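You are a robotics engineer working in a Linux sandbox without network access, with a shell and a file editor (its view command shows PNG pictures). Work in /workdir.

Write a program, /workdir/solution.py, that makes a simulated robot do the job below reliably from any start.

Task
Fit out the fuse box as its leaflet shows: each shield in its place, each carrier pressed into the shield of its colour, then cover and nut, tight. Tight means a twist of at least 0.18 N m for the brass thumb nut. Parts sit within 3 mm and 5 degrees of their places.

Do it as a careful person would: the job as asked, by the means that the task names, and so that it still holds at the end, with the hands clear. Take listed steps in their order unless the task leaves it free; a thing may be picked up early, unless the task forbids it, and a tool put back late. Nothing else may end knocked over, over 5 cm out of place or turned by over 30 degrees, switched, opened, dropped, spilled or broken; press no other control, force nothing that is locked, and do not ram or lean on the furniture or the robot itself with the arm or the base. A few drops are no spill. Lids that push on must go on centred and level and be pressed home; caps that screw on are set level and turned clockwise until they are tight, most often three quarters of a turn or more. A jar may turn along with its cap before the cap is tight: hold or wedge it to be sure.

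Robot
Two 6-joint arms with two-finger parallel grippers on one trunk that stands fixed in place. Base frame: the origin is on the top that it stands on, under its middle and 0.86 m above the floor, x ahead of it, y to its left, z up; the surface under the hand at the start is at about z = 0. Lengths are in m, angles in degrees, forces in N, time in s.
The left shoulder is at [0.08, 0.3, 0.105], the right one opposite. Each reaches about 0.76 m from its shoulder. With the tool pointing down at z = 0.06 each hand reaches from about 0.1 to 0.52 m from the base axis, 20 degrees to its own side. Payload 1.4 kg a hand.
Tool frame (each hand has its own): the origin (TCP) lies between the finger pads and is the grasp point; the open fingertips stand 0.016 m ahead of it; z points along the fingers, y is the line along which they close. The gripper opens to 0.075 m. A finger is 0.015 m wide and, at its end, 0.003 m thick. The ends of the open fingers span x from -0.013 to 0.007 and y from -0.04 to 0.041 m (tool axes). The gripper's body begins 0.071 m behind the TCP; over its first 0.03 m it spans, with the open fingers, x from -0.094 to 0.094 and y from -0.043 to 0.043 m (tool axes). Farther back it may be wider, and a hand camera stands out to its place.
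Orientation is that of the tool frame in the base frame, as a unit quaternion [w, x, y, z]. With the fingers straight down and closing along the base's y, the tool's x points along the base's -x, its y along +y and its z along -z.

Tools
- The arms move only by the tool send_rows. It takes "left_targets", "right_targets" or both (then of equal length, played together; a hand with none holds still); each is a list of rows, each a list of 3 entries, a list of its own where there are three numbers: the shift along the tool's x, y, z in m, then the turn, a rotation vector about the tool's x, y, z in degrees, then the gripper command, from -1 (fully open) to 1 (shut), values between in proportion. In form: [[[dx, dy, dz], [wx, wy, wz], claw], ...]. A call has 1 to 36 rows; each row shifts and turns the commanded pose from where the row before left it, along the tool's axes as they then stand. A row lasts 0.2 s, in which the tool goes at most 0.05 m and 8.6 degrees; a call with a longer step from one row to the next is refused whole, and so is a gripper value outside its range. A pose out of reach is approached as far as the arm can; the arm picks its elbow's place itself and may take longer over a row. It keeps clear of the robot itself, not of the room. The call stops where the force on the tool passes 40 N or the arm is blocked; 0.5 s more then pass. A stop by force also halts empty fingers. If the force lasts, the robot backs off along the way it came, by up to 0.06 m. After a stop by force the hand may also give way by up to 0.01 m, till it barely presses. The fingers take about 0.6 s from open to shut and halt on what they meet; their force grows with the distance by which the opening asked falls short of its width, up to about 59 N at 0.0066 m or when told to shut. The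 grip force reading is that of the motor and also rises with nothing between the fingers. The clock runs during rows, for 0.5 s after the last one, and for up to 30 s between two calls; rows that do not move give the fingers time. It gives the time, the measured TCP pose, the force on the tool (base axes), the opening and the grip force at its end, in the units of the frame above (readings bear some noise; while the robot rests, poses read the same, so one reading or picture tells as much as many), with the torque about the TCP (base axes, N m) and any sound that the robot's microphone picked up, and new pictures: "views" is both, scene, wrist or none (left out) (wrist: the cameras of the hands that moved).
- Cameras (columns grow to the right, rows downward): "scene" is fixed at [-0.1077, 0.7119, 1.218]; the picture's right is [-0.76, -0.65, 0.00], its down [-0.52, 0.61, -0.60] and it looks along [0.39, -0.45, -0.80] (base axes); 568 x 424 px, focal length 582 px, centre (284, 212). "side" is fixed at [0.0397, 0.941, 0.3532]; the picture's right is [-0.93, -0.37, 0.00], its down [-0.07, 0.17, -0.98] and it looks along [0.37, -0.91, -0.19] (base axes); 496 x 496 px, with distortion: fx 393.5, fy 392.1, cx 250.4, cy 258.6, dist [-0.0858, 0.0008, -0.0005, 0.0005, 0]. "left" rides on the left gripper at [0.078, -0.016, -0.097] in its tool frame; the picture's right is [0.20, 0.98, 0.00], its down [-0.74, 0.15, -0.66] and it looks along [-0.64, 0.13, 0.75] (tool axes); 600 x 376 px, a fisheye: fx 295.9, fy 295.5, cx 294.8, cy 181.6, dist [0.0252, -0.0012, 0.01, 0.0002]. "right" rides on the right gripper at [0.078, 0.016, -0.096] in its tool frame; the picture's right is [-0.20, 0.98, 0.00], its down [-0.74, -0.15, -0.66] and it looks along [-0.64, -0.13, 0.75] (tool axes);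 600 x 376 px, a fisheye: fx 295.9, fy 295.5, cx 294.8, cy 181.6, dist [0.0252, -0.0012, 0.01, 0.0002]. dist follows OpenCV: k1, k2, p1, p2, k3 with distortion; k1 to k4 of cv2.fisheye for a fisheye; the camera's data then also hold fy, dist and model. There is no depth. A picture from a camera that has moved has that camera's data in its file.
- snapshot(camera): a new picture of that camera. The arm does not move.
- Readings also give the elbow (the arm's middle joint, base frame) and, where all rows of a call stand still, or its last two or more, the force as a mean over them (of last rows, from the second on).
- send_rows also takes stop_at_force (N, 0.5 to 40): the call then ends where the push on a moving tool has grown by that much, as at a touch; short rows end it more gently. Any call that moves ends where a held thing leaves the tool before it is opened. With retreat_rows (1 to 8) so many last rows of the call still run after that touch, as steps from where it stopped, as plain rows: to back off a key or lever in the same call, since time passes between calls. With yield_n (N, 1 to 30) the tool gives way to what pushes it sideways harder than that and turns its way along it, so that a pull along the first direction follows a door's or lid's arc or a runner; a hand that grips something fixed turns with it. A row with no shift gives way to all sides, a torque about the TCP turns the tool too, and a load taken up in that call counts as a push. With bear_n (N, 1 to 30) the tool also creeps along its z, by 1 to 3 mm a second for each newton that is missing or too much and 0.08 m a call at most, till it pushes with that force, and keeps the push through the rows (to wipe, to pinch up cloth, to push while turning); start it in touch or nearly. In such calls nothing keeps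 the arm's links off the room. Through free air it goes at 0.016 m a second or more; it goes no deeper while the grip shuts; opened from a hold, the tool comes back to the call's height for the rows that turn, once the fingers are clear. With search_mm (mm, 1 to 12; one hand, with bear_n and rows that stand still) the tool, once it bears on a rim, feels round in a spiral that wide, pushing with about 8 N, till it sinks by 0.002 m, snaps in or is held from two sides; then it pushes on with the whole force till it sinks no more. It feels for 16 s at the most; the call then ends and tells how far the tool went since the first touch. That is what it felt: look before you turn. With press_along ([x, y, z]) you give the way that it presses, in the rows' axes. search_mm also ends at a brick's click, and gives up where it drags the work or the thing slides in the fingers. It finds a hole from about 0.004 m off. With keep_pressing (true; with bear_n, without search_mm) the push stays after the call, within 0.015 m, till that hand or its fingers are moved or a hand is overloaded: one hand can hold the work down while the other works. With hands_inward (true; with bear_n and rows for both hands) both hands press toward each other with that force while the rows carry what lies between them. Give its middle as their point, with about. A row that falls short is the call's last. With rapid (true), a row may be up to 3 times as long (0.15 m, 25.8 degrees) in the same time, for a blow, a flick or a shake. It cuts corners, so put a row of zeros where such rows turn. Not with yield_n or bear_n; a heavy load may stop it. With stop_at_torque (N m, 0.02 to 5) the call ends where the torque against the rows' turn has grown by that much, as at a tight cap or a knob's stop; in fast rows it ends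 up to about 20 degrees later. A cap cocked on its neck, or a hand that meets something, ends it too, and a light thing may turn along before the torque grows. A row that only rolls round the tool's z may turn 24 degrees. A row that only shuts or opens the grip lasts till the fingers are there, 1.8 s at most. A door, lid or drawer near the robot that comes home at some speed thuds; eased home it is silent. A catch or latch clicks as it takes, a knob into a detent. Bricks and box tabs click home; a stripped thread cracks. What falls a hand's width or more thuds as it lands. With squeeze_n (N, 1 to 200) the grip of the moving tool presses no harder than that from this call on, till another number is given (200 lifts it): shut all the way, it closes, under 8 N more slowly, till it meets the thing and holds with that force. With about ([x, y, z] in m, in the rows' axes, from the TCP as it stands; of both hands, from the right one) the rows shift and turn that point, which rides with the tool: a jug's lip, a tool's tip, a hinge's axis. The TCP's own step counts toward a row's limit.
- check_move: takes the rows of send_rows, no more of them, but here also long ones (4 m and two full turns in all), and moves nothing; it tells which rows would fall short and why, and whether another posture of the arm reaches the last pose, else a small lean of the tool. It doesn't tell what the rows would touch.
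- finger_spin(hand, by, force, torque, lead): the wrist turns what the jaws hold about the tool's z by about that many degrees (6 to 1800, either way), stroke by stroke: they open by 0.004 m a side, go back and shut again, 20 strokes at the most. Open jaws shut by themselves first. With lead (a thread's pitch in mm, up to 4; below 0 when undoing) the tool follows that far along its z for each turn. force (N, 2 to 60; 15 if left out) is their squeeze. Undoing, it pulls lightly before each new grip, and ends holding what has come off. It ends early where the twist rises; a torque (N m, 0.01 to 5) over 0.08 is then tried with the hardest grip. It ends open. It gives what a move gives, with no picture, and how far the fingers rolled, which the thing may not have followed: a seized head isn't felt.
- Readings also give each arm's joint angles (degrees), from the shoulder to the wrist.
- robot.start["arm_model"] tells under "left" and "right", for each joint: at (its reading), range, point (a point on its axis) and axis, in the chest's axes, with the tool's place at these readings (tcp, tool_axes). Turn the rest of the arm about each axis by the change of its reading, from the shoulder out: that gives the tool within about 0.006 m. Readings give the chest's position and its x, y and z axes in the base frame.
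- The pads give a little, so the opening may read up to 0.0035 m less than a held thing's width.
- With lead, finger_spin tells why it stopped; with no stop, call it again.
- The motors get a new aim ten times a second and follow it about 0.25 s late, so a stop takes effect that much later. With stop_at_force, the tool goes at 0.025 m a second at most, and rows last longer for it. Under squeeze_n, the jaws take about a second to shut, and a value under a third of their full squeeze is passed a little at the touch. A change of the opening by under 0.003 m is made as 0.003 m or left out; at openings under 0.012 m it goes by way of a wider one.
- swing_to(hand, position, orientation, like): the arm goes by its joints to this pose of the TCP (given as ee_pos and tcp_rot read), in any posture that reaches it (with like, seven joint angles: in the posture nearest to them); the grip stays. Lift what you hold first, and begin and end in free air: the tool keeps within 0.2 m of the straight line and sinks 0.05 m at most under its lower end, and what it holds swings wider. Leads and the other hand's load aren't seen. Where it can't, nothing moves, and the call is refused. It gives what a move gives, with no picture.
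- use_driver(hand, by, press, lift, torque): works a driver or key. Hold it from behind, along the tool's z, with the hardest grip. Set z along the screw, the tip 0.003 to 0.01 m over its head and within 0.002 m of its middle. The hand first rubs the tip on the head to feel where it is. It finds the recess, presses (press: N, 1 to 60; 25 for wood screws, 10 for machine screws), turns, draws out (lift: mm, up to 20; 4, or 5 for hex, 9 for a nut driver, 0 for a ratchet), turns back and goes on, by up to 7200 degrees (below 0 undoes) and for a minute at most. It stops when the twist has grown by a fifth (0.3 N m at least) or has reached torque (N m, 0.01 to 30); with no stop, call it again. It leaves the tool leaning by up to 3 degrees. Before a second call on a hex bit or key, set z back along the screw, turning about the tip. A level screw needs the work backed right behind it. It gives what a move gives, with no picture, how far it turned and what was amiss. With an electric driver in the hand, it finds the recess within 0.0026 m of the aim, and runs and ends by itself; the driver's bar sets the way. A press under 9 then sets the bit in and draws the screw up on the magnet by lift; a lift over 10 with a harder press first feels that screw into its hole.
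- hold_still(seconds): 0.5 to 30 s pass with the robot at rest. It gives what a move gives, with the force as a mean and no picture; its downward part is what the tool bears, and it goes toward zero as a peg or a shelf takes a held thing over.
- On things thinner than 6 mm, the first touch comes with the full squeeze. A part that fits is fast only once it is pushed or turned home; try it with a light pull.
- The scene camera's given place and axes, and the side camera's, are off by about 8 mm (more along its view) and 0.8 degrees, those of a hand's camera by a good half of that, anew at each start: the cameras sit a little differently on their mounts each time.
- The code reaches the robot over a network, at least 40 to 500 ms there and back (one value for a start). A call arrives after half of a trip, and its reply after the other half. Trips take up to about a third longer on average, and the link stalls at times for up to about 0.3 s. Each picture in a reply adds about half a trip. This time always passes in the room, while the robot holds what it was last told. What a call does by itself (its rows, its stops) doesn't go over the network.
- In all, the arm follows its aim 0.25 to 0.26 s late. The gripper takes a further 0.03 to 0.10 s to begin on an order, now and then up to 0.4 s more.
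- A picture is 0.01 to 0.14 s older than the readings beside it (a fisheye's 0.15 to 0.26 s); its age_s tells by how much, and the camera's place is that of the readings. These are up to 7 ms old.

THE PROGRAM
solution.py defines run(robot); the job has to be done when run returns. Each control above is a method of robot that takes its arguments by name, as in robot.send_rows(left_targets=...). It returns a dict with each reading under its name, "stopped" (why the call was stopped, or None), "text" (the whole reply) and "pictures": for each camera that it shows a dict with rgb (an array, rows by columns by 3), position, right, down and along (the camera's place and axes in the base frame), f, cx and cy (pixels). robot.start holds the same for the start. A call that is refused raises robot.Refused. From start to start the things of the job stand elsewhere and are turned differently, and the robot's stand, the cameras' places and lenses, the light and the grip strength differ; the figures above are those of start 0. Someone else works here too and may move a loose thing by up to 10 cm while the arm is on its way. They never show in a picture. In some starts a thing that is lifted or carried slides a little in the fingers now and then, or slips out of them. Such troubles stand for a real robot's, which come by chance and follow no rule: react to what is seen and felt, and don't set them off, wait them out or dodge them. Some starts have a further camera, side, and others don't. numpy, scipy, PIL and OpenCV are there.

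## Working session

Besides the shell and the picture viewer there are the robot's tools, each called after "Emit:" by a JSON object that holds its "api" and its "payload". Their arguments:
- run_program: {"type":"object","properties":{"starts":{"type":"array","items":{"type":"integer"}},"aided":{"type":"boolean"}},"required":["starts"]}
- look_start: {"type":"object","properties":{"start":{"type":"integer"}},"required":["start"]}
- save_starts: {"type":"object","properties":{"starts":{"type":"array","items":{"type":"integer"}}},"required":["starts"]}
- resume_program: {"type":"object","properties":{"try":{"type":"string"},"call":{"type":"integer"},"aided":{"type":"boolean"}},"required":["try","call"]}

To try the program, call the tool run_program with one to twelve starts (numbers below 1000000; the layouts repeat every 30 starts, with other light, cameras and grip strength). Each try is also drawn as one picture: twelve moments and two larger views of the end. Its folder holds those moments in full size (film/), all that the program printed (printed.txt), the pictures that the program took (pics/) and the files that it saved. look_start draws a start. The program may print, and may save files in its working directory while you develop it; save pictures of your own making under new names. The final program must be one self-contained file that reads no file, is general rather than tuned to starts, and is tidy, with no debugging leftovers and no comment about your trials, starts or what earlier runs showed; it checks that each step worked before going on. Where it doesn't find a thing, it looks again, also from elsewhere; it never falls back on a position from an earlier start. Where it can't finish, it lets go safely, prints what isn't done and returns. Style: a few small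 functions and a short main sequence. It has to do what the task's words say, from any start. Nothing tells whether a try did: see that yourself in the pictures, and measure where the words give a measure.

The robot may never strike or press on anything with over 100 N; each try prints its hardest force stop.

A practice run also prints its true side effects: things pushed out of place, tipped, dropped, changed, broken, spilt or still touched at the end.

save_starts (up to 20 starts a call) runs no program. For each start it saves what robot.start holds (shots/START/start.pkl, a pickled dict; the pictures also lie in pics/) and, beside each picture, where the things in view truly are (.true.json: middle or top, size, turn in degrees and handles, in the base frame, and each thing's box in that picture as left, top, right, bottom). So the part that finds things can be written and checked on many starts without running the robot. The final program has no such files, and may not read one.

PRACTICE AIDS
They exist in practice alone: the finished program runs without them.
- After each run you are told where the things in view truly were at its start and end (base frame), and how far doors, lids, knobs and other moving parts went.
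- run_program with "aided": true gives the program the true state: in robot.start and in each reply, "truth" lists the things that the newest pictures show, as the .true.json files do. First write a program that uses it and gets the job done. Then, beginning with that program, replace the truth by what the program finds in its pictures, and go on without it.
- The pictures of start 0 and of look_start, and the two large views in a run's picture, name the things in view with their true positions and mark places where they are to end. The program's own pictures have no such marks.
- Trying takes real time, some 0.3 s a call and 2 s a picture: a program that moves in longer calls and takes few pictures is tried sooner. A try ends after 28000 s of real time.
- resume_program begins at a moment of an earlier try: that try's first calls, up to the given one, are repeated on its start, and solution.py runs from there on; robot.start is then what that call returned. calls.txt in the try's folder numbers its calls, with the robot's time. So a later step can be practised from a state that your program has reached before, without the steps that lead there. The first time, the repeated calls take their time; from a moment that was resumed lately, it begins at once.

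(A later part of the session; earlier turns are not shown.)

Emit:
{"api": "run_program", "payload": {"starts": [204,205,206,207,208,209,210,211,212,213], "aided": true}}

```text
start 204: the program ran to its end; ended at 636 s after 424 calls; force stops 1, the hardest at 46 N; side effects: none; picture: runs/030_start204/film.png
truly, at the start (base frame, m): fuse box base middle [0.302, 0.192, 0.044], turned -89.0 degrees; red fuse shield middle [0.33, -0.063, 0.01], turned -90.0 degrees; yellow fuse shield middle [0.258, -0.008, 0.01], turned -90.0 degrees; white fuse shield middle [0.402, -0.063, 0.01], turned -90.0 degrees; blue fuse shield middle [0.402, -0.008, 0.01], turned -90.0 degrees; red fuse shield middle [0.258, -0.063, 0.01], turned -90.0 degrees; white fuse shield middle [0.33, -0.008, 0.01], turned -90.0 degrees; fuse box cover middle [0.469, 0.21, 0.023], turned -84.0 degrees; red fuse carrier middle [0.356, -0.179, 0.029], turned -94.0 degrees; yellow fuse carrier middle [0.432, -0.24, 0.029], turned -94.0 degrees; white fuse carrier middle [0.273, -0.229, 0.029], turned -94.0 degrees; blue fuse carrier middle [0.276, -0.174, 0.029], turned -94.0 degrees; red fuse carrier middle [0.436, -0.185, 0.029], turned -94.0 degrees; white fuse carrier middle [0.352, -0.234, 0.029], turned -94.0 degrees; brass thumb nut middle [0.218, -0.197, 0.011], turned -94.0 degrees; carrier tray middle [0.329, -0.205, 0.013], turned -94.0 degrees
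truly, at the end (base frame, m): fuse box base middle [0.302, 0.192, 0.044], turned -89.0 degrees; red fuse shield middle [0.317, 0.133, 0.042], turned -89.0 degrees; yellow fuse shield middle [0.314, 0.252, 0.042], turned -89.0 degrees; white fuse shield middle [0.318, 0.1, 0.042], turned -89.0 degrees; blue fuse shield middle [0.316, 0.165, 0.042], turned -88.0 degrees; red fuse shield middle [0.313, 0.284, 0.042], turned -88.0 degrees; white fuse shield middle [0.314, 0.22, 0.042], turned -89.0 degrees; fuse box cover middle [0.469, 0.21, 0.023], turned -84.0 degrees; red fuse carrier middle [0.358, -0.176, 0.029], turned -95.0 degrees; yellow fuse carrier middle [0.314, 0.252, 0.051], turned -89.0 degrees; white fuse carrier middle [0.314, 0.219, 0.058], turned -89.0 degrees; blue fuse carrier middle [0.249, -0.167, 0.028], turned -97.0 degrees; red fuse carrier middle [0.311, 0.15, 0.06], turned -88.0 degrees; white fuse carrier middle [0.357, -0.214, 0.032], turned -94.0 degrees; brass thumb nut middle [0.218, -0.196, 0.011], turned -94.0 degrees; carrier tray middle [0.329, -0.204, 0.013], turned -94.0 degrees
truly, parts that move: kitchen scale tare button slides from 0 (shut) to 2 (open) mm: -0 at the start, -0 to -0 on the way, -0 at the end
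Trying again: the yellow carrier is caught on an edge.
calls 425 cpu 75 real 988

start 205: the program ran to its end; ended at 737 s after 442 calls; force stops 0; side effects: none; picture: runs/030_start205/film.png
truly, at the start (base frame, m): fuse box base middle [0.218, 0.191, 0.044], turned -83.0 degrees; red fuse shield middle [0.28, -0.063, 0.01], turned -90.0 degrees; yellow fuse shield middle [0.208, -0.008, 0.01], turned -90.0 degrees; white fuse shield middle [0.352, -0.063, 0.01], turned -90.0 degrees; blue fuse shield middle [0.352, -0.008, 0.01], turned -90.0 degrees; red fuse shield middle [0.208, -0.063, 0.01], turned -90.0 degrees; white fuse shield middle [0.28, -0.008, 0.01], turned -90.0 degrees; fuse box cover middle [0.413, 0.204, 0.023], turned -92.0 degrees; red fuse carrier middle [0.325, -0.171, 0.029], turned -91.0 degrees; yellow fuse carrier middle [0.404, -0.228, 0.029], turned -91.0 degrees; white fuse carrier middle [0.244, -0.224, 0.029], turned -91.0 degrees; blue fuse carrier middle [0.245, -0.169, 0.029], turned -91.0 degrees; red fuse carrier middle [0.405, -0.173, 0.029], turned -91.0 degrees; white fuse carrier middle [0.324, -0.226, 0.029], turned -91.0 degrees; brass thumb nut middle [0.187, -0.196, 0.011], turned -91.0 degrees; carrier tray middle [0.299, -0.198, 0.013], turned -91.0 degrees
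truly, at the end (base frame, m): fuse box base middle [0.218, 0.191, 0.044], turned -83.0 degrees; red fuse shield middle [0.239, 0.133, 0.042], turned -83.0 degrees; yellow fuse shield middle [0.224, 0.252, 0.042], turned -83.0 degrees; white fuse shield middle [0.242, 0.101, 0.042], turned -83.0 degrees; blue fuse shield middle [0.235, 0.165, 0.042], turned -83.0 degrees; red fuse shield middle [0.22, 0.284, 0.042], turned -84.0 degrees; white fuse shield middle [0.228, 0.22, 0.042], turned -83.0 degrees; fuse box cover middle [0.413, 0.204, 0.023], turned -92.0 degrees; red fuse carrier middle [0.323, -0.172, 0.029], turned -87.0 degrees; yellow fuse carrier middle [0.224, 0.252, 0.051], turned -83.0 degrees; white fuse carrier middle [0.339, -0.112, 0.025], turned 90.0 degrees; blue fuse carrier middle [0.36, 0.067, 0.024], turned -86.0 degrees; red fuse carrier middle [0.345, 0.103, 0.012], turned -152.0 degrees; white fuse carrier middle [0.241, 0.101, 0.066], turned -83.0 degrees; brass thumb nut middle [0.185, -0.187, 0.011], turned -77.0 degrees; carrier tray middle [0.299, -0.198, 0.013], turned -91.0 degrees
truly, parts that move: kitchen scale tare button slides from 0 (shut) to 2 (open) mm: -0 at the start, -0 to -0 on the way, -0 at the end
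Trying again: the yellow shield is not where it should be.
Trying again: the blue shield is no longer in the left hand.
Trying again: the yellow carrier is caught on an edge.
Trying again: the yellow carrier is caught on an edge.
calls 443 cpu 77 real 1104

start 206: the program ran to its end; ended at 581 s after 384 calls; force stops 0; side effects: none; picture: runs/030_start206/film.png
truly, at the start (base frame, m): fuse box base middle [0.25, 0.19, 0.044], turned -87.0 degrees; red fuse shield middle [0.28, -0.063, 0.01], turned -90.0 degrees; yellow fuse shield middle [0.208, -0.008, 0.01], turned -90.0 degrees; white fuse shield middle [0.352, -0.063, 0.01], turned -90.0 degrees; blue fuse shield middle [0.352, -0.008, 0.01], turned -90.0 degrees; red fuse shield middle [0.208, -0.063, 0.01], turned -90.0 degrees; white fuse shield middle [0.28, -0.008, 0.01], turned -90.0 degrees; fuse box cover middle [0.395, 0.185, 0.023], turned -90.0 degrees; red fuse carrier middle [0.299, -0.18, 0.029], turned -90.0 degrees; yellow fuse carrier middle [0.38, -0.235, 0.029], turned -90.0 degrees; white fuse carrier middle [0.22, -0.236, 0.029], turned -90.0 degrees; blue fuse carrier middle [0.219, -0.181, 0.029], turned -90.0 degrees; red fuse carrier middle [0.379, -0.18, 0.029], turned -90.0 degrees; white fuse carrier middle [0.3, -0.235, 0.029], turned -90.0 degrees; brass thumb nut middle [0.163, -0.208, 0.011], turned -90.0 degrees; carrier tray middle [0.275, -0.208, 0.013], turned -90.0 degrees
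truly, at the end (base frame, m): fuse box base middle [0.25, 0.19, 0.044], turned -87.0 degrees; red fuse shield middle [0.266, 0.131, 0.042], turned -88.0 degrees; yellow fuse shield middle [0.261, 0.251, 0.042], turned -87.0 degrees; white fuse shield middle [0.268, 0.099, 0.042], turned -88.0 degrees; blue fuse shield middle [0.265, 0.163, 0.042], turned -88.0 degrees; red fuse shield middle [0.259, 0.283, 0.042], turned -87.0 degrees; white fuse shield middle [0.262, 0.219, 0.042], turned -87.0 degrees; fuse box cover middle [0.395, 0.185, 0.023], turned -90.0 degrees; red fuse carrier middle [0.299, -0.152, 0.021], turned -90.0 degrees; yellow fuse carrier middle [0.261, 0.251, 0.051], turned -87.0 degrees; white fuse carrier middle [0.257, -0.212, 0.026], turned -100.0 degrees; blue fuse carrier middle [0.122, -0.116, 0.019], turned -108.0 degrees; red fuse carrier middle [0.265, 0.133, 0.064], turned -88.0 degrees; white fuse carrier middle [0.313, -0.236, 0.029], turned -89.0 degrees; brass thumb nut middle [0.195, -0.125, 0.007], turned -38.0 degrees; shield tray middle [0.28, -0.034, 0.007], turned -90.0 degrees
truly, parts that move: kitchen scale tare button slides from 0 (shut) to 2 (open) mm: -0 at the start, -0 to -0 on the way, -0 at the end
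calls 385 cpu 64 real 889

start 207: the program ran to its end; ended at 716 s after 404 calls; force stops 0; side effects: none; picture: runs/030_start207/film.png
truly, at the start (base frame, m): fuse box base middle [0.266, 0.193, 0.044], turned -91.0 degrees; red fuse shield middle [0.28, -0.063, 0.01], turned -90.0 degrees; yellow fuse shield middle [0.208, -0.008, 0.01], turned -90.0 degrees; white fuse shield middle [0.352, -0.063, 0.01], turned -90.0 degrees; blue fuse shield middle [0.352, -0.008, 0.01], turned -90.0 degrees; red fuse shield middle [0.208, -0.063, 0.01], turned -90.0 degrees; white fuse shield middle [0.28, -0.008, 0.01], turned -90.0 degrees; fuse box cover middle [0.412, 0.187, 0.023], turned -95.0 degrees; red fuse carrier middle [0.312, -0.177, 0.029], turned -87.0 degrees; yellow fuse carrier middle [0.395, -0.227, 0.029], turned -87.0 degrees; white fuse carrier middle [0.235, -0.236, 0.029], turned -87.0 degrees; blue fuse carrier middle [0.232, -0.182, 0.029], turned -87.0 degrees; red fuse carrier middle [0.392, -0.172, 0.029], turned -87.0 degrees; white fuse carrier middle [0.315, -0.232, 0.029], turned -87.0 degrees; brass thumb nut middle [0.177, -0.212, 0.011], turned -87.0 degrees; carrier tray middle [0.289, -0.206, 0.013], turned -87.0 degrees
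truly, at the end (base frame, m): fuse box base middle [0.266, 0.193, 0.044], turned -91.0 degrees; red fuse shield middle [0.279, 0.133, 0.042], turned -91.0 degrees; yellow fuse shield middle [0.28, 0.253, 0.042], turned -91.0 degrees; white fuse shield middle [0.278, 0.104, 0.048], turned -86.0 degrees; blue fuse shield middle [0.279, 0.165, 0.042], turned -91.0 degrees; red fuse shield middle [0.28, 0.285, 0.042], turned -91.0 degrees; white fuse shield middle [0.28, 0.221, 0.042], turned -91.0 degrees; fuse box cover middle [0.412, 0.187, 0.023], turned -95.0 degrees; red fuse carrier middle [0.29, 0.045, 0.025], turned 90.0 degrees; yellow fuse carrier middle [0.278, 0.109, 0.055], turned -86.0 degrees; white fuse carrier middle [0.28, 0.221, 0.051], turned -91.0 degrees; blue fuse carrier middle [0.256, -0.135, 0.014], turned 91.0 degrees; red fuse carrier middle [0.391, -0.171, 0.029], turned -86.0 degrees; white fuse carrier middle [0.314, -0.234, 0.029], turned -88.0 degrees; brass thumb nut middle [0.182, -0.192, 0.011], turned -79.0 degrees; carrier tray middle [0.289, -0.206, 0.013], turned -87.0 degrees
truly, parts that move: kitchen scale tare button slides from 0 (shut) to 2 (open) mm: -0 at the start, -0 to -0 on the way, -0 at the end
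calls 405 cpu 66 real 984

start 208: the program ran to its end; ended at 608 s after 387 calls; force stops 0; side effects: none; picture: runs/030_start208/film.png
truly, at the start (base frame, m): fuse box base middle [0.218, 0.193, 0.044], turned -97.0 degrees; red fuse shield middle [0.28, -0.063, 0.01], turned -90.0 degrees; yellow fuse shield middle [0.208, -0.008, 0.01], turned -90.0 degrees; white fuse shield middle [0.352, -0.063, 0.01], turned -90.0 degrees; blue fuse shield middle [0.352, -0.008, 0.01], turned -90.0 degrees; red fuse shield middle [0.208, -0.063, 0.01], turned -90.0 degrees; white fuse shield middle [0.28, -0.008, 0.01], turned -90.0 degrees; fuse box cover middle [0.412, 0.204, 0.023], turned -86.0 degrees; red fuse carrier middle [0.306, -0.171, 0.029], turned -92.0 degrees; yellow fuse carrier middle [0.384, -0.229, 0.029], turned -92.0 degrees; white fuse carrier middle [0.224, -0.224, 0.029], turned -92.0 degrees; blue fuse carrier middle [0.226, -0.169, 0.029], turned -92.0 degrees; red fuse carrier middle [0.386, -0.174, 0.029], turned -92.0 degrees; white fuse carrier middle [0.304, -0.226, 0.029], turned -92.0 degrees; brass thumb nut middle [0.168, -0.195, 0.011], turned -92.0 degrees; carrier tray middle [0.28, -0.198, 0.013], turned -92.0 degrees
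truly, at the end (base frame, m): fuse box base middle [0.218, 0.193, 0.044], turned -97.0 degrees; red fuse shield middle [0.224, 0.132, 0.042], turned -96.0 degrees; yellow fuse shield middle [0.239, 0.251, 0.042], turned -97.0 degrees; white fuse shield middle [0.221, 0.1, 0.042], turned -97.0 degrees; blue fuse shield middle [0.228, 0.164, 0.042], turned -97.0 degrees; red fuse shield middle [0.242, 0.283, 0.042], turned -97.0 degrees; white fuse shield middle [0.234, 0.219, 0.042], turned -97.0 degrees; fuse box cover middle [0.412, 0.204, 0.023], turned -86.0 degrees; red fuse carrier middle [0.306, -0.169, 0.029], turned -91.0 degrees; yellow fuse carrier middle [0.384, -0.2, 0.023], turned -92.0 degrees; white fuse carrier middle [0.218, 0.16, 0.06], turned 87.0 degrees; blue fuse carrier middle [0.185, -0.061, 0.028], turned 163.0 degrees; red fuse carrier middle [0.235, 0.118, 0.06], turned -112.0 degrees; white fuse carrier middle [0.33, -0.21, 0.026], turned -98.0 degrees; brass thumb nut middle [0.175, -0.176, 0.011], turned -83.0 degrees; carrier tray middle [0.28, -0.198, 0.013], turned -92.0 degrees
truly, parts that move: kitchen scale tare button slides from 0 (shut) to 2 (open) mm: -0 at the start, -0 to -0 on the way, -0 at the end
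Trying again: the yellow shield is not where it should be.
calls 388 cpu 74 real 909

start 209: the program ran to its end; ended at 750 s after 391 calls; force stops 1, the hardest at 43 N; side effects: none; picture: runs/030_start209/film.png
truly, at the start (base frame, m): fuse box base middle [0.234, 0.24, 0.044], turned -86.0 degrees; red fuse shield middle [0.28, -0.013, 0.01], turned -90.0 degrees; yellow fuse shield middle [0.208, 0.042, 0.01], turned -90.0 degrees; white fuse shield middle [0.352, -0.013, 0.01], turned -90.0 degrees; blue fuse shield middle [0.352, 0.042, 0.01], turned -90.0 degrees; red fuse shield middle [0.208, -0.013, 0.01], turned -90.0 degrees; white fuse shield middle [0.28, 0.042, 0.01], turned -90.0 degrees; fuse box cover middle [0.41, 0.256, 0.023], turned -95.0 degrees; red fuse carrier middle [0.298, -0.131, 0.029], turned -89.0 degrees; yellow fuse carrier middle [0.379, -0.184, 0.029], turned -89.0 degrees; white fuse carrier middle [0.219, -0.188, 0.029], turned -89.0 degrees; blue fuse carrier middle [0.218, -0.133, 0.029], turned -89.0 degrees; red fuse carrier middle [0.378, -0.129, 0.029], turned -89.0 degrees; white fuse carrier middle [0.299, -0.186, 0.029], turned -89.0 degrees; brass thumb nut middle [0.161, -0.162, 0.011], turned -89.0 degrees; carrier tray middle [0.273, -0.159, 0.013], turned -89.0 degrees
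truly, at the end (base frame, m): fuse box base middle [0.234, 0.24, 0.044], turned -86.0 degrees; red fuse shield middle [0.252, 0.181, 0.042], turned -86.0 degrees; yellow fuse shield middle [0.244, 0.3, 0.042], turned -86.0 degrees; white fuse shield middle [0.254, 0.149, 0.042], turned -86.0 degrees; blue fuse shield middle [0.25, 0.213, 0.042], turned -86.0 degrees; red fuse shield middle [0.242, 0.333, 0.042], turned -86.0 degrees; white fuse shield middle [0.246, 0.269, 0.042], turned -87.0 degrees; fuse box cover middle [0.41, 0.256, 0.023], turned -95.0 degrees; red fuse carrier middle [0.292, -0.085, 0.014], turned 92.0 degrees; yellow fuse carrier middle [0.254, 0.149, 0.051], turned -86.0 degrees; white fuse carrier middle [0.246, 0.269, 0.051], turned -86.0 degrees; blue fuse carrier middle [0.163, -0.117, 0.026], turned -101.0 degrees; red fuse carrier middle [0.385, -0.148, 0.035], turned 91.0 degrees; white fuse carrier middle [0.299, -0.184, 0.029], turned -88.0 degrees; brass thumb nut middle [0.161, -0.161, 0.011], turned -88.0 degrees; carrier tray middle [0.274, -0.158, 0.013], turned -89.0 degrees
truly, parts that move: kitchen scale tare button slides from 0 (shut) to 2 (open) mm: -0 at the start, -0 to -0 on the way, -0 at the end
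calls 392 cpu 66 real 1077

start 210: the program ran to its end; ended at 737 s after 379 calls; force stops 0; side effects: none; picture: runs/030_start210/film.png
truly, at the start (base frame, m): fuse box base middle [0.234, 0.183, 0.044], turned -91.0 degrees; red fuse shield middle [0.28, -0.063, 0.01], turned -90.0 degrees; yellow fuse shield middle [0.208, -0.008, 0.01], turned -90.0 degrees; white fuse shield middle [0.352, -0.063, 0.01], turned -90.0 degrees; blue fuse shield middle [0.352, -0.008, 0.01], turned -90.0 degrees; red fuse shield middle [0.208, -0.063, 0.01], turned -90.0 degrees; white fuse shield middle [0.28, -0.008, 0.01], turned -90.0 degrees; fuse box cover middle [0.416, 0.22, 0.023], turned -96.0 degrees; red fuse carrier middle [0.315, -0.167, 0.029], turned -90.0 degrees; yellow fuse carrier middle [0.395, -0.223, 0.029], turned -90.0 degrees; white fuse carrier middle [0.235, -0.223, 0.029], turned -90.0 degrees; blue fuse carrier middle [0.235, -0.167, 0.029], turned -90.0 degrees; red fuse carrier middle [0.395, -0.167, 0.029], turned -90.0 degrees; white fuse carrier middle [0.315, -0.223, 0.029], turned -90.0 degrees; brass thumb nut middle [0.178, -0.195, 0.011], turned -90.0 degrees; carrier tray middle [0.29, -0.195, 0.013], turned -90.0 degrees
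truly, at the end (base frame, m): fuse box base middle [0.234, 0.183, 0.044], turned -91.0 degrees; red fuse shield middle [0.247, 0.123, 0.042], turned -91.0 degrees; yellow fuse shield middle [0.249, 0.242, 0.042], turned -91.0 degrees; white fuse shield middle [0.245, 0.091, 0.042], turned -91.0 degrees; blue fuse shield middle [0.247, 0.154, 0.042], turned -91.0 degrees; red fuse shield middle [0.249, 0.274, 0.042], turned -91.0 degrees; white fuse shield middle [0.248, 0.211, 0.042], turned -91.0 degrees; fuse box cover middle [0.416, 0.22, 0.023], turned -96.0 degrees; red fuse carrier middle [0.271, 0.021, 0.016], turned 60.0 degrees; yellow fuse carrier middle [0.395, -0.221, 0.029], turned -86.0 degrees; white fuse carrier middle [0.245, 0.131, 0.06], turned -91.0 degrees; blue fuse carrier middle [0.271, -0.098, 0.023], turned 90.0 degrees; red fuse carrier middle [0.45, -0.214, 0.014], turned -147.0 degrees; white fuse carrier middle [0.346, -0.302, 0.024], turned 98.0 degrees; brass thumb nut middle [0.217, -0.193, 0.011], turned -107.0 degrees; carrier tray middle [0.29, -0.195, 0.013], turned -90.0 degrees
truly, parts that move: kitchen scale tare button slides from 0 (shut) to 2 (open) mm: -0 at the start, -0 to -0 on the way, -0 at the end
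calls 380 cpu 62 real 995

start 211: the program ran to its end; ended at 694 s after 419 calls; force stops 0; side effects: none; picture: runs/030_start211/film.png
truly, at the start (base frame, m): fuse box base middle [0.23, 0.192, 0.044], turned -84.0 degrees; red fuse shield middle [0.28, -0.063, 0.01], turned -90.0 degrees; yellow fuse shield middle [0.208, -0.008, 0.01], turned -90.0 degrees; white fuse shield middle [0.352, -0.063, 0.01], turned -90.0 degrees; blue fuse shield middle [0.352, -0.008, 0.01], turned -90.0 degrees; red fuse shield middle [0.208, -0.063, 0.01], turned -90.0 degrees; white fuse shield middle [0.28, -0.008, 0.01], turned -90.0 degrees; fuse box cover middle [0.415, 0.207, 0.023], turned -96.0 degrees; red fuse carrier middle [0.332, -0.175, 0.029], turned -86.0 degrees; yellow fuse carrier middle [0.416, -0.224, 0.029], turned -86.0 degrees; white fuse carrier middle [0.256, -0.235, 0.029], turned -86.0 degrees; blue fuse carrier middle [0.252, -0.18, 0.029], turned -86.0 degrees; red fuse carrier middle [0.412, -0.169, 0.029], turned -86.0 degrees; white fuse carrier middle [0.336, -0.23, 0.029], turned -86.0 degrees; brass thumb nut middle [0.197, -0.212, 0.011], turned -86.0 degrees; carrier tray middle [0.309, -0.204, 0.013], turned -86.0 degrees
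truly, at the end (base frame, m): fuse box base middle [0.23, 0.192, 0.044], turned -84.0 degrees; red fuse shield middle [0.249, 0.134, 0.042], turned -84.0 degrees; yellow fuse shield middle [0.237, 0.254, 0.042], turned -84.0 degrees; white fuse shield middle [0.253, 0.102, 0.042], turned -84.0 degrees; blue fuse shield middle [0.247, 0.166, 0.042], turned -85.0 degrees; red fuse shield middle [0.234, 0.285, 0.042], turned -84.0 degrees; white fuse shield middle [0.24, 0.222, 0.042], turned -84.0 degrees; fuse box cover middle [0.415, 0.207, 0.023], turned -96.0 degrees; red fuse carrier middle [0.241, 0.146, 0.06], turned -89.0 degrees; yellow fuse carrier middle [0.446, -0.119, 0.014], turned -87.0 degrees; white fuse carrier middle [0.271, -0.23, 0.029], turned -86.0 degrees; blue fuse carrier middle [0.253, 0.102, 0.051], turned -84.0 degrees; red fuse carrier middle [0.265, -0.029, 0.016], turned 112.0 degrees; white fuse carrier middle [0.329, -0.2, 0.023], turned -87.0 degrees; brass thumb nut middle [0.202, -0.215, 0.011], turned -80.0 degrees; carrier tray middle [0.31, -0.202, 0.013], turned -87.0 degrees
truly, parts that move: kitchen scale tare button slides from 0 (shut) to 2 (open) mm: -0 at the start, -0 to -0 on the way, -0 at the end; peg jaw turns from 0 (shut) to 17 (open) degrees: -0 at the start, -0 to -0 on the way, -0 at the end
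calls 420 cpu 64 real 1028

start 212: the program ran to its end; ended at 591 s after 369 calls; force stops 0; side effects: none; picture: runs/030_start212/film.png
truly, at the start (base frame, m): fuse box base middle [0.272, 0.186, 0.044], turned -85.0 degrees; red fuse shield middle [0.28, -0.063, 0.01], turned -90.0 degrees; yellow fuse shield middle [0.208, -0.008, 0.01], turned -90.0 degrees; white fuse shield middle [0.352, -0.063, 0.01], turned -90.0 degrees; blue fuse shield middle [0.352, -0.008, 0.01], turned -90.0 degrees; red fuse shield middle [0.208, -0.063, 0.01], turned -90.0 degrees; white fuse shield middle [0.28, -0.008, 0.01], turned -90.0 degrees; fuse box cover middle [0.395, 0.185, 0.023], turned -90.0 degrees; red fuse carrier middle [0.296, -0.181, 0.029], turned -88.0 degrees; yellow fuse carrier middle [0.378, -0.234, 0.029], turned -88.0 degrees; white fuse carrier middle [0.218, -0.239, 0.029], turned -88.0 degrees; blue fuse carrier middle [0.216, -0.184, 0.029], turned -88.0 degrees; red fuse carrier middle [0.376, -0.179, 0.029], turned -88.0 degrees; white fuse carrier middle [0.298, -0.236, 0.029], turned -88.0 degrees; brass thumb nut middle [0.16, -0.213, 0.011], turned -88.0 degrees; carrier tray middle [0.272, -0.21, 0.013], turned -88.0 degrees
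truly, at the end (base frame, m): fuse box base middle [0.272, 0.186, 0.044], turned -85.0 degrees; red fuse shield middle [0.29, 0.128, 0.042], turned -85.0 degrees; yellow fuse shield middle [0.28, 0.247, 0.042], turned -86.0 degrees; white fuse shield middle [0.294, 0.096, 0.042], turned -85.0 degrees; blue fuse shield middle [0.287, 0.159, 0.042], turned -85.0 degrees; red fuse shield middle [0.277, 0.279, 0.042], turned -85.0 degrees; white fuse shield middle [0.282, 0.215, 0.042], turned -85.0 degrees; fuse box cover middle [0.395, 0.185, 0.023], turned -90.0 degrees; red fuse carrier middle [0.291, 0.122, 0.06], turned 94.0 degrees; yellow fuse carrier middle [0.379, -0.236, 0.029], turned -87.0 degrees; white fuse carrier middle [0.21, -0.212, 0.023], turned -88.0 degrees; blue fuse carrier middle [0.254, -0.197, 0.026], turned 152.0 degrees; red fuse carrier middle [0.309, 0.053, 0.031], turned -85.0 degrees; white fuse carrier middle [0.363, -0.214, 0.039], turned -86.0 degrees; brass thumb nut middle [0.161, -0.212, 0.011], turned -86.0 degrees; carrier tray middle [0.272, -0.211, 0.013], turned -88.0 degrees
truly, parts that move: kitchen scale tare button slides from 0 (shut) to 2 (open) mm: -0 at the start, -0 to -0 on the way, -0 at the end
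calls 370 cpu 68 real 864

start 213: the program ran to its end; ended at 701 s after 401 calls; force stops 0; side effects: none; picture: runs/030_start213/film.png
truly, at the start (base frame, m): fuse box base middle [0.237, 0.237, 0.044], turned -92.0 degrees; red fuse shield middle [0.28, -0.013, 0.01], turned -90.0 degrees; yellow fuse shield middle [0.208, 0.042, 0.01], turned -90.0 degrees; white fuse shield middle [0.352, -0.013, 0.01], turned -90.0 degrees; blue fuse shield middle [0.352, 0.042, 0.01], turned -90.0 degrees; red fuse shield middle [0.208, -0.013, 0.01], turned -90.0 degrees; white fuse shield middle [0.28, 0.042, 0.01], turned -90.0 degrees; fuse box cover middle [0.415, 0.253, 0.023], turned -85.0 degrees; red fuse carrier middle [0.315, -0.128, 0.029], turned -89.0 degrees; yellow fuse carrier middle [0.396, -0.181, 0.029], turned -89.0 degrees; white fuse carrier middle [0.236, -0.184, 0.029], turned -89.0 degrees; blue fuse carrier middle [0.235, -0.129, 0.029], turned -89.0 degrees; red fuse carrier middle [0.395, -0.126, 0.029], turned -89.0 degrees; white fuse carrier middle [0.316, -0.183, 0.029], turned -89.0 degrees; brass thumb nut middle [0.178, -0.158, 0.011], turned -89.0 degrees; carrier tray middle [0.29, -0.156, 0.013], turned -89.0 degrees
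truly, at the end (base frame, m): fuse box base middle [0.237, 0.237, 0.044], turned -92.0 degrees; red fuse shield middle [0.249, 0.177, 0.042], turned -92.0 degrees; yellow fuse shield middle [0.253, 0.297, 0.042], turned -92.0 degrees; white fuse shield middle [0.248, 0.145, 0.042], turned -92.0 degrees; blue fuse shield middle [0.249, 0.209, 0.042], turned -92.0 degrees; red fuse shield middle [0.254, 0.329, 0.042], turned -92.0 degrees; white fuse shield middle [0.252, 0.265, 0.042], turned -92.0 degrees; fuse box cover middle [0.415, 0.253, 0.023], turned -85.0 degrees; red fuse carrier middle [0.344, -0.139, 0.023], turned 160.0 degrees; yellow fuse carrier middle [0.453, -0.021, 0.012], turned 94.0 degrees; white fuse carrier middle [0.232, 0.205, 0.06], turned 96.0 degrees; blue fuse carrier middle [0.236, -0.1, 0.021], turned -89.0 degrees; red fuse carrier middle [0.407, -0.127, 0.029], turned -97.0 degrees; white fuse carrier middle [0.248, 0.144, 0.064], turned -92.0 degrees; brass thumb nut middle [0.157, -0.143, 0.016], turned -111.0 degrees; carrier tray middle [0.29, -0.155, 0.013], turned -89.0 degrees
truly, parts that move: kitchen scale tare button slides from 0 (shut) to 2 (open) mm: -0 at the start, -0 to -0 on the way, -0 at the end; peg jaw turns from 0 (shut) to 17 (open) degrees: -0 at the start, -0 to -0 on the way, -0 at the end
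calls 402 cpu 66 real 1005
```

```bash
cd /workdir/dev; ls; wc -l src/*; cat build.sh; cat src/a_poses.py src/b_shapes.py
```

```text
D.pkl
D2.pkl
G.pkl
__pycache__
a.py
base0.py
base1.py
build.sh
cal_005_start10.pkl
cal_005_start4.pkl
cam.py
common.py
crop.py
data
data.py
e1.py
e2.py
fit.py
geo.py
geo2.py
harness.py
jumps.py
kin.py
mont.py
nutdata.py
rec025.log
record.py
replay.py
sheet.py
sheet0.png
sheet1.png
sheet2.png
sheet3.png
sheet4.png
slides.py
sol.py
src
src_024
src_025
src_027
survey_views.pkl
t.png
t1.py
t10.py
t11.py
t12.py
t13.py
t14.py
t15.py
t16.py
t2.png
t2.py
t20.py
t21.py
t22.py
t23.py
t24.py
t25.py
t26.py
t27.py
t28.py
t3.py
t30.py
t31.py
t32.pkl
t32.py
t33.py
t34.py
t35.py
t36.py
t37.py
t38.py
t39.py
t4.py
t40.pkl
t40.py
t41.py
t42.py
t43.py
t44.py
t45.py
t46.log
t46.py
t47.py
t48.py
t49.py
t5.py
t50.py
t6.py
t7.py
t8.py
t9.py
t_005_start3.png
t_carrier.png
t_shield.png
x1.py
x10.py
x11.py
x12.py
x2.py
x3.py
x4.py
x5.py
x6.py
x7.py
x8.py
x9.py
x_drop.py
x_nut.py
x_press.py
   92 src/a_poses.py
  137 src/b_shapes.py
  183 src/c_view.py
  215 src/d_arm.py
  121 src/e_survey.py
  273 src/f_steps.py
  193 src/g_job.py
 1214 total
#!/bin/sh
# build.sh [experiment.py] : library -> dev/sol.py ; practice program -> solution.py
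cd /workdir/dev
cat src/*.py | grep -v '# DEV$' > sol.py
cat src/*.py $1 harness.py > ../solution.py
"""Fits out the fuse box: six shields, six carriers, the cover and the thumb nut.

Lengths are in mm, angles in degrees, and poses are 4 x 4 matrices. Parts are measured by fitting
their edges to the hand cameras' pictures. The left hand cannot reach the carrier tray, so the right
hand stands each carrier loosely in the last way, and the left hand takes it on from there.
"""
from collections import namedtuple
from contextlib import suppress
from copy import copy
from itertools import product

import cv2
import numpy as np
from numpy.linalg import inv, norm
from scipy.optimize import least_squares
from scipy.spatial.transform import Rotation

# The leaflet: each way's colour and its distance from the stud, left to right, label in front.
WAYS = [("red", -92), ("yellow", -60), ("white", -28), ("blue", 28), ("red", 60), ("white", 92)]
DECK = 36       # height of the base's deck
TRAY = 4        # height of a tray's floor
TIP = 16        # fingertips ahead of the tool's origin
OPEN = 75       # widest opening of the fingers
SEATED = -9     # height over the deck of a carrier's blade tips when it is home
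CLIPPED = 2.5   # and when it stands on the clip of a way of its own colour
CLEAR = 100     # height at which things pass over the stud


class Amiss(Exception):
    """A step that went wrong and is worth another try; lost is a thing to look for first."""

    def __init__(self, message, lost=None):
        super().__init__(message)
        self.lost = lost


class Stuck(Exception):
    """A step that cannot be done."""


# ---------------------------------------------------------------- poses

def shift(x=0, y=0, z=0):
    pose = np.eye(4)
    pose[:3, 3] = x, y, z
    return pose


def turn(x=0, y=0, z=0):
    pose = np.eye(4)
    pose[:3, :3] = cv2.Rodrigues(np.radians([x, y, z]))[0]
    return pose


def twist(step):
    return shift(*step[:3]) @ turn(*step[3:])


def between(start, end):
    """The shift and turn that lead from one pose to another, in the axes of the first."""
    step = inv(start) @ end
    return np.r_[step[:3, 3], Rotation.from_matrix(step[:3, :3]).as_rotvec(degrees=True)]


def apply(pose, points):
    return points @ pose[:3, :3].T + pose[:3, 3]


def heading(pose):
    return np.degrees(np.arctan2(pose[1, 0], pose[0, 0]))


def slant(pose):
    return np.degrees(np.arccos(min(1, pose[2, 2])))


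def flat(x, y, z, yaw):
    return shift(x, y, z) @ turn(z=yaw)


def level(pose):
    return flat(*pose[:3, 3], heading(pose))


def apart(a, b):
    return norm(a[:2, 3] - b[:2, 3])


def pointing_down(yaw=0, tilt=0):
    """The tool's orientation; a tilt above zero lowers the camera's side."""
    return turn(z=yaw) @ turn(y=180 - tilt)


# ---------------------------------------------------------------- what the things look like

class Shape:
    """Points on a thing's edges, boxes that may hide them, and a sketch of its top."""

    def __init__(self, name, size=(0, 0, 0), floors=(0,), sketch=None, mix=(1, 1, 1), yaws=(0,)):
        self.name, self.size = name, size       # half length, half width, height
        self.floors = floors                    # heights that it may stand at; the first is that at the start
        self.sketch, self.mix, self.yaws = sketch, mix, yaws
        self.large = size[0] > 100
        self.channels, self.clarity = [0, 1, 2], 1      # which of a view's channels show it, and how clearly
        self.edges = np.zeros((0, 12))
        self.boxes = np.zeros((0, 2, 3))

    def point(self, at, along, across, sign=0, weight=1, radius=0):
        """Sign 1: brighter on the side that across points to; -1: darker; 0: either."""
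        row = [*at, *along / norm(along), *across / norm(across), sign, weight, radius]
        self.edges = np.vstack([self.edges, row])

    def line(self, a, b, across, count, **style):
        for at in np.linspace(a, b, count + 2)[1:-1]:
            self.point(at, np.subtract(b, a), np.array(across), **style)

    def rect(self, x, y, z, dx, dy, counts, up=0, **style):
        for k in (-1, 1):
            self.line((x - dx, y + k * dy, z), (x + dx, y + k * dy, z), (0, k, up), counts[0], **style)
            self.line((x + k * dx, y - dy, z), (x + k * dx, y + dy, z), (k, 0, up), counts[1], **style)

    def ring(self, y, z, size, count, **style):
        for angle in np.arange(count) * 2 * np.pi / count:
            out = np.array([np.cos(angle), np.sin(angle), 0])
            self.point(size * out + (0, y, z), np.cross((0, 0, 1), out), out, **style)

    def solid(self, x, y, bottom, top, dx, dy):
        self.boxes = np.vstack([self.boxes, [[[x - dx, y - dy, bottom], [x + dx, y + dy, top]]]])

    def block(self, bottom, counts, **style):
        dx, dy, top = self.size
        self.solid(0, 0, bottom, top, dx, dy)
        self.rect(0, 0, bottom, dx, dy, counts, -1, **style)
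        self.rect(0, 0, top, dx, dy, counts, 1, **style)
        for i, j in ((-1, -1), (-1, 1), (1, -1), (1, 1)):
            self.line((i * dx, j * dy, bottom), (i * dx, j * dy, top), (i, j, 0), counts[2], **style)

    def corners(self):
        dx, dy, top = self.size
        return np.array([(x, y, z) for x in (-dx, dx) for y in (-dy, dy) for z in (0, top)])

    def joined(self, part, at):
        """This shape with a part fitted at that offset."""
        x, y, z = (self.edges[:, :3] - at).T
        covered = within(x, y, *part.size[:2]) & (z < part.size[2])
        whole = copy(self)
        whole.clarity *= 0.98
        whole.edges = np.vstack([self.edges[~covered], part.edges + np.r_[at, np.zeros(9)]])
        whole.boxes = np.vstack([self.boxes, part.boxes + at])
        return whole


def within(x, y, dx, dy):
    return (abs(x) < dx) & (abs(y) < dy)


def base_shape():
    """The origin is on the deck at the stud; x runs along the ways and the label lies at -y."""
    base = Shape("base", (131, 78, 0), [DECK], yaws=range(-130, -49, 5), sketch=lambda x, y: (
        within(x, y + 50, 114, 15) + 0.5 * ~within(x, y + 14.5, 127, 58), within(x, y + 14.5, 138, 68)))
    base.solid(0, -14.5, -22, 0, 120.9, 50.6)
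    base.rect(0, -14.5, 0, 120.8, 50.5, (40, 20), weight=0.5)
    base.rect(0, -50, 0.2, 114, 15.1, (50, 10), sign=-1)
    for k in (-1, 1):
        base.solid(0, k * 25, 0, 4, 110, 0.8)
        for rib in (12, 44, 76, 108):
            base.solid(k * rib, 0, 0, 4, 1, 24)
        for _, x in WAYS:
            base.rect(x, k * 12, 0.1, 1.6, 4.55, (1, 3), sign=1)
            base.rect(x, k * 12, 0.1, 3.7, 4.55, (2, 3), sign=-1, weight=0.6)
    base.solid(0, 0, 0, 41, 7, 7)
    base.solid(0, 0, 0, 52, 3, 3)
    base.ring(0, 52, 3, 12, weight=2)
    return base


def shield_shape():
    shield = Shape("shield", (13, 23, 12), [TRAY, 0, DECK + 2], yaws=range(-180, 0, 10), sketch=lambda x, y: (
        ~within(x, abs(y) - 12, 2.2, 5.5), within(x, y, 10.5, 20.5)))
    shield.block(0, (6, 10, 2))
    for k in (-1, 1):
        shield.rect(0, k * 12, 12, 2.15, 5.45, (2, 4), sign=1)
    return shield


def carrier_shape():
    carrier = Shape("carrier", (12, 22, 47), [TRAY + 1, DECK + SEATED, DECK + CLIPPED], yaws=range(-180, 0, 10),
                    sketch=lambda x, y: (np.hypot(x, abs(y) - 13.5) > 2.8, within(x, abs(y) - 13.5, 9.5, 6.5)))
    carrier.block(20.6, (8, 12, 6), radius=2.3)
    for k in (-1, 1):
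        carrier.ring(k * 13.5, 47, 2.7, 10)
    return carrier


def cover_shape():
    cover = Shape("cover", (114.5, 29.3, 44.5), [0, DECK], mix=(0, 0, 3), yaws=range(-180, 0, 6), sketch=lambda x, y: (
        within(x, y, 114.5, 29.5) & (np.hypot(x, y) > 4), within(x, y, 126, 41)))
    cover.block(0, (40, 12, 8))
    cover.ring(0, 44.5, 4.3, 16, sign=1, weight=2)
    return cover


def nut_shape():
    nut = Shape("nut", (12.8, 12.8, 14), [TRAY, 0, DECK, DECK + 47], mix=(0, 0, 3), sketch=lambda x, y: (
        np.hypot(x, y) < 14, (np.hypot(x, y) < 21) & (np.hypot(x, y) > 5)))
    nut.channels, nut.clarity = [0, 1, 3], 0.7
    nut.solid(0, 0, 0, 14, 11, 11)
    nut.ring(0, 14, 12.15, 28)
    nut.ring(0, 14, 3.2, 10, weight=0.5)
    return nut


def fingers_shape(opening):
    fingers = Shape("fingers")
    for k in (-1, 1):
        y = k * (opening / 2 + 0.4)
        fingers.line((6.9, y + k * 2.8, 14), (6.9, y + k * 6.3, -6), (0, k, 0), 12, sign=1)
        fingers.line((6.9, y + k * 8.2, -14), (6.9, y + k * 19.1, -40), (0, k, 0), 12, sign=1, weight=0.5)
        fingers.line((-6.8, y, 14), (-35.5, y, -25), (-1, 0, 0), 14, sign=1)
        fingers.line((6.9, y + k * 0.7, 15), (6.9, y + k * 1.7, 15), (0, 0, 1), 2, sign=1, weight=2)
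        fingers.line((6.9, y, 15), (-6.8, y, 15), (0, 0, 1), 3, sign=1)
    return fingers


FINGER = np.array([(7, 0, 16), (7, 3, 16), (-7, 0, 16), (-7, 3, 16), (7, 7, -6), (7, 20, -40),
                   (6, 25, -60), (7, 0, -60), (-51, 0, -45), (-60, 0, -60)])
SHAPES = BASE, SHIELD, CARRIER, COVER, NUT = base_shape(), shield_shape(), carrier_shape(), cover_shape(), nut_shape()
NAMES = {shape: shape.name for shape in SHAPES}  # DEV
```

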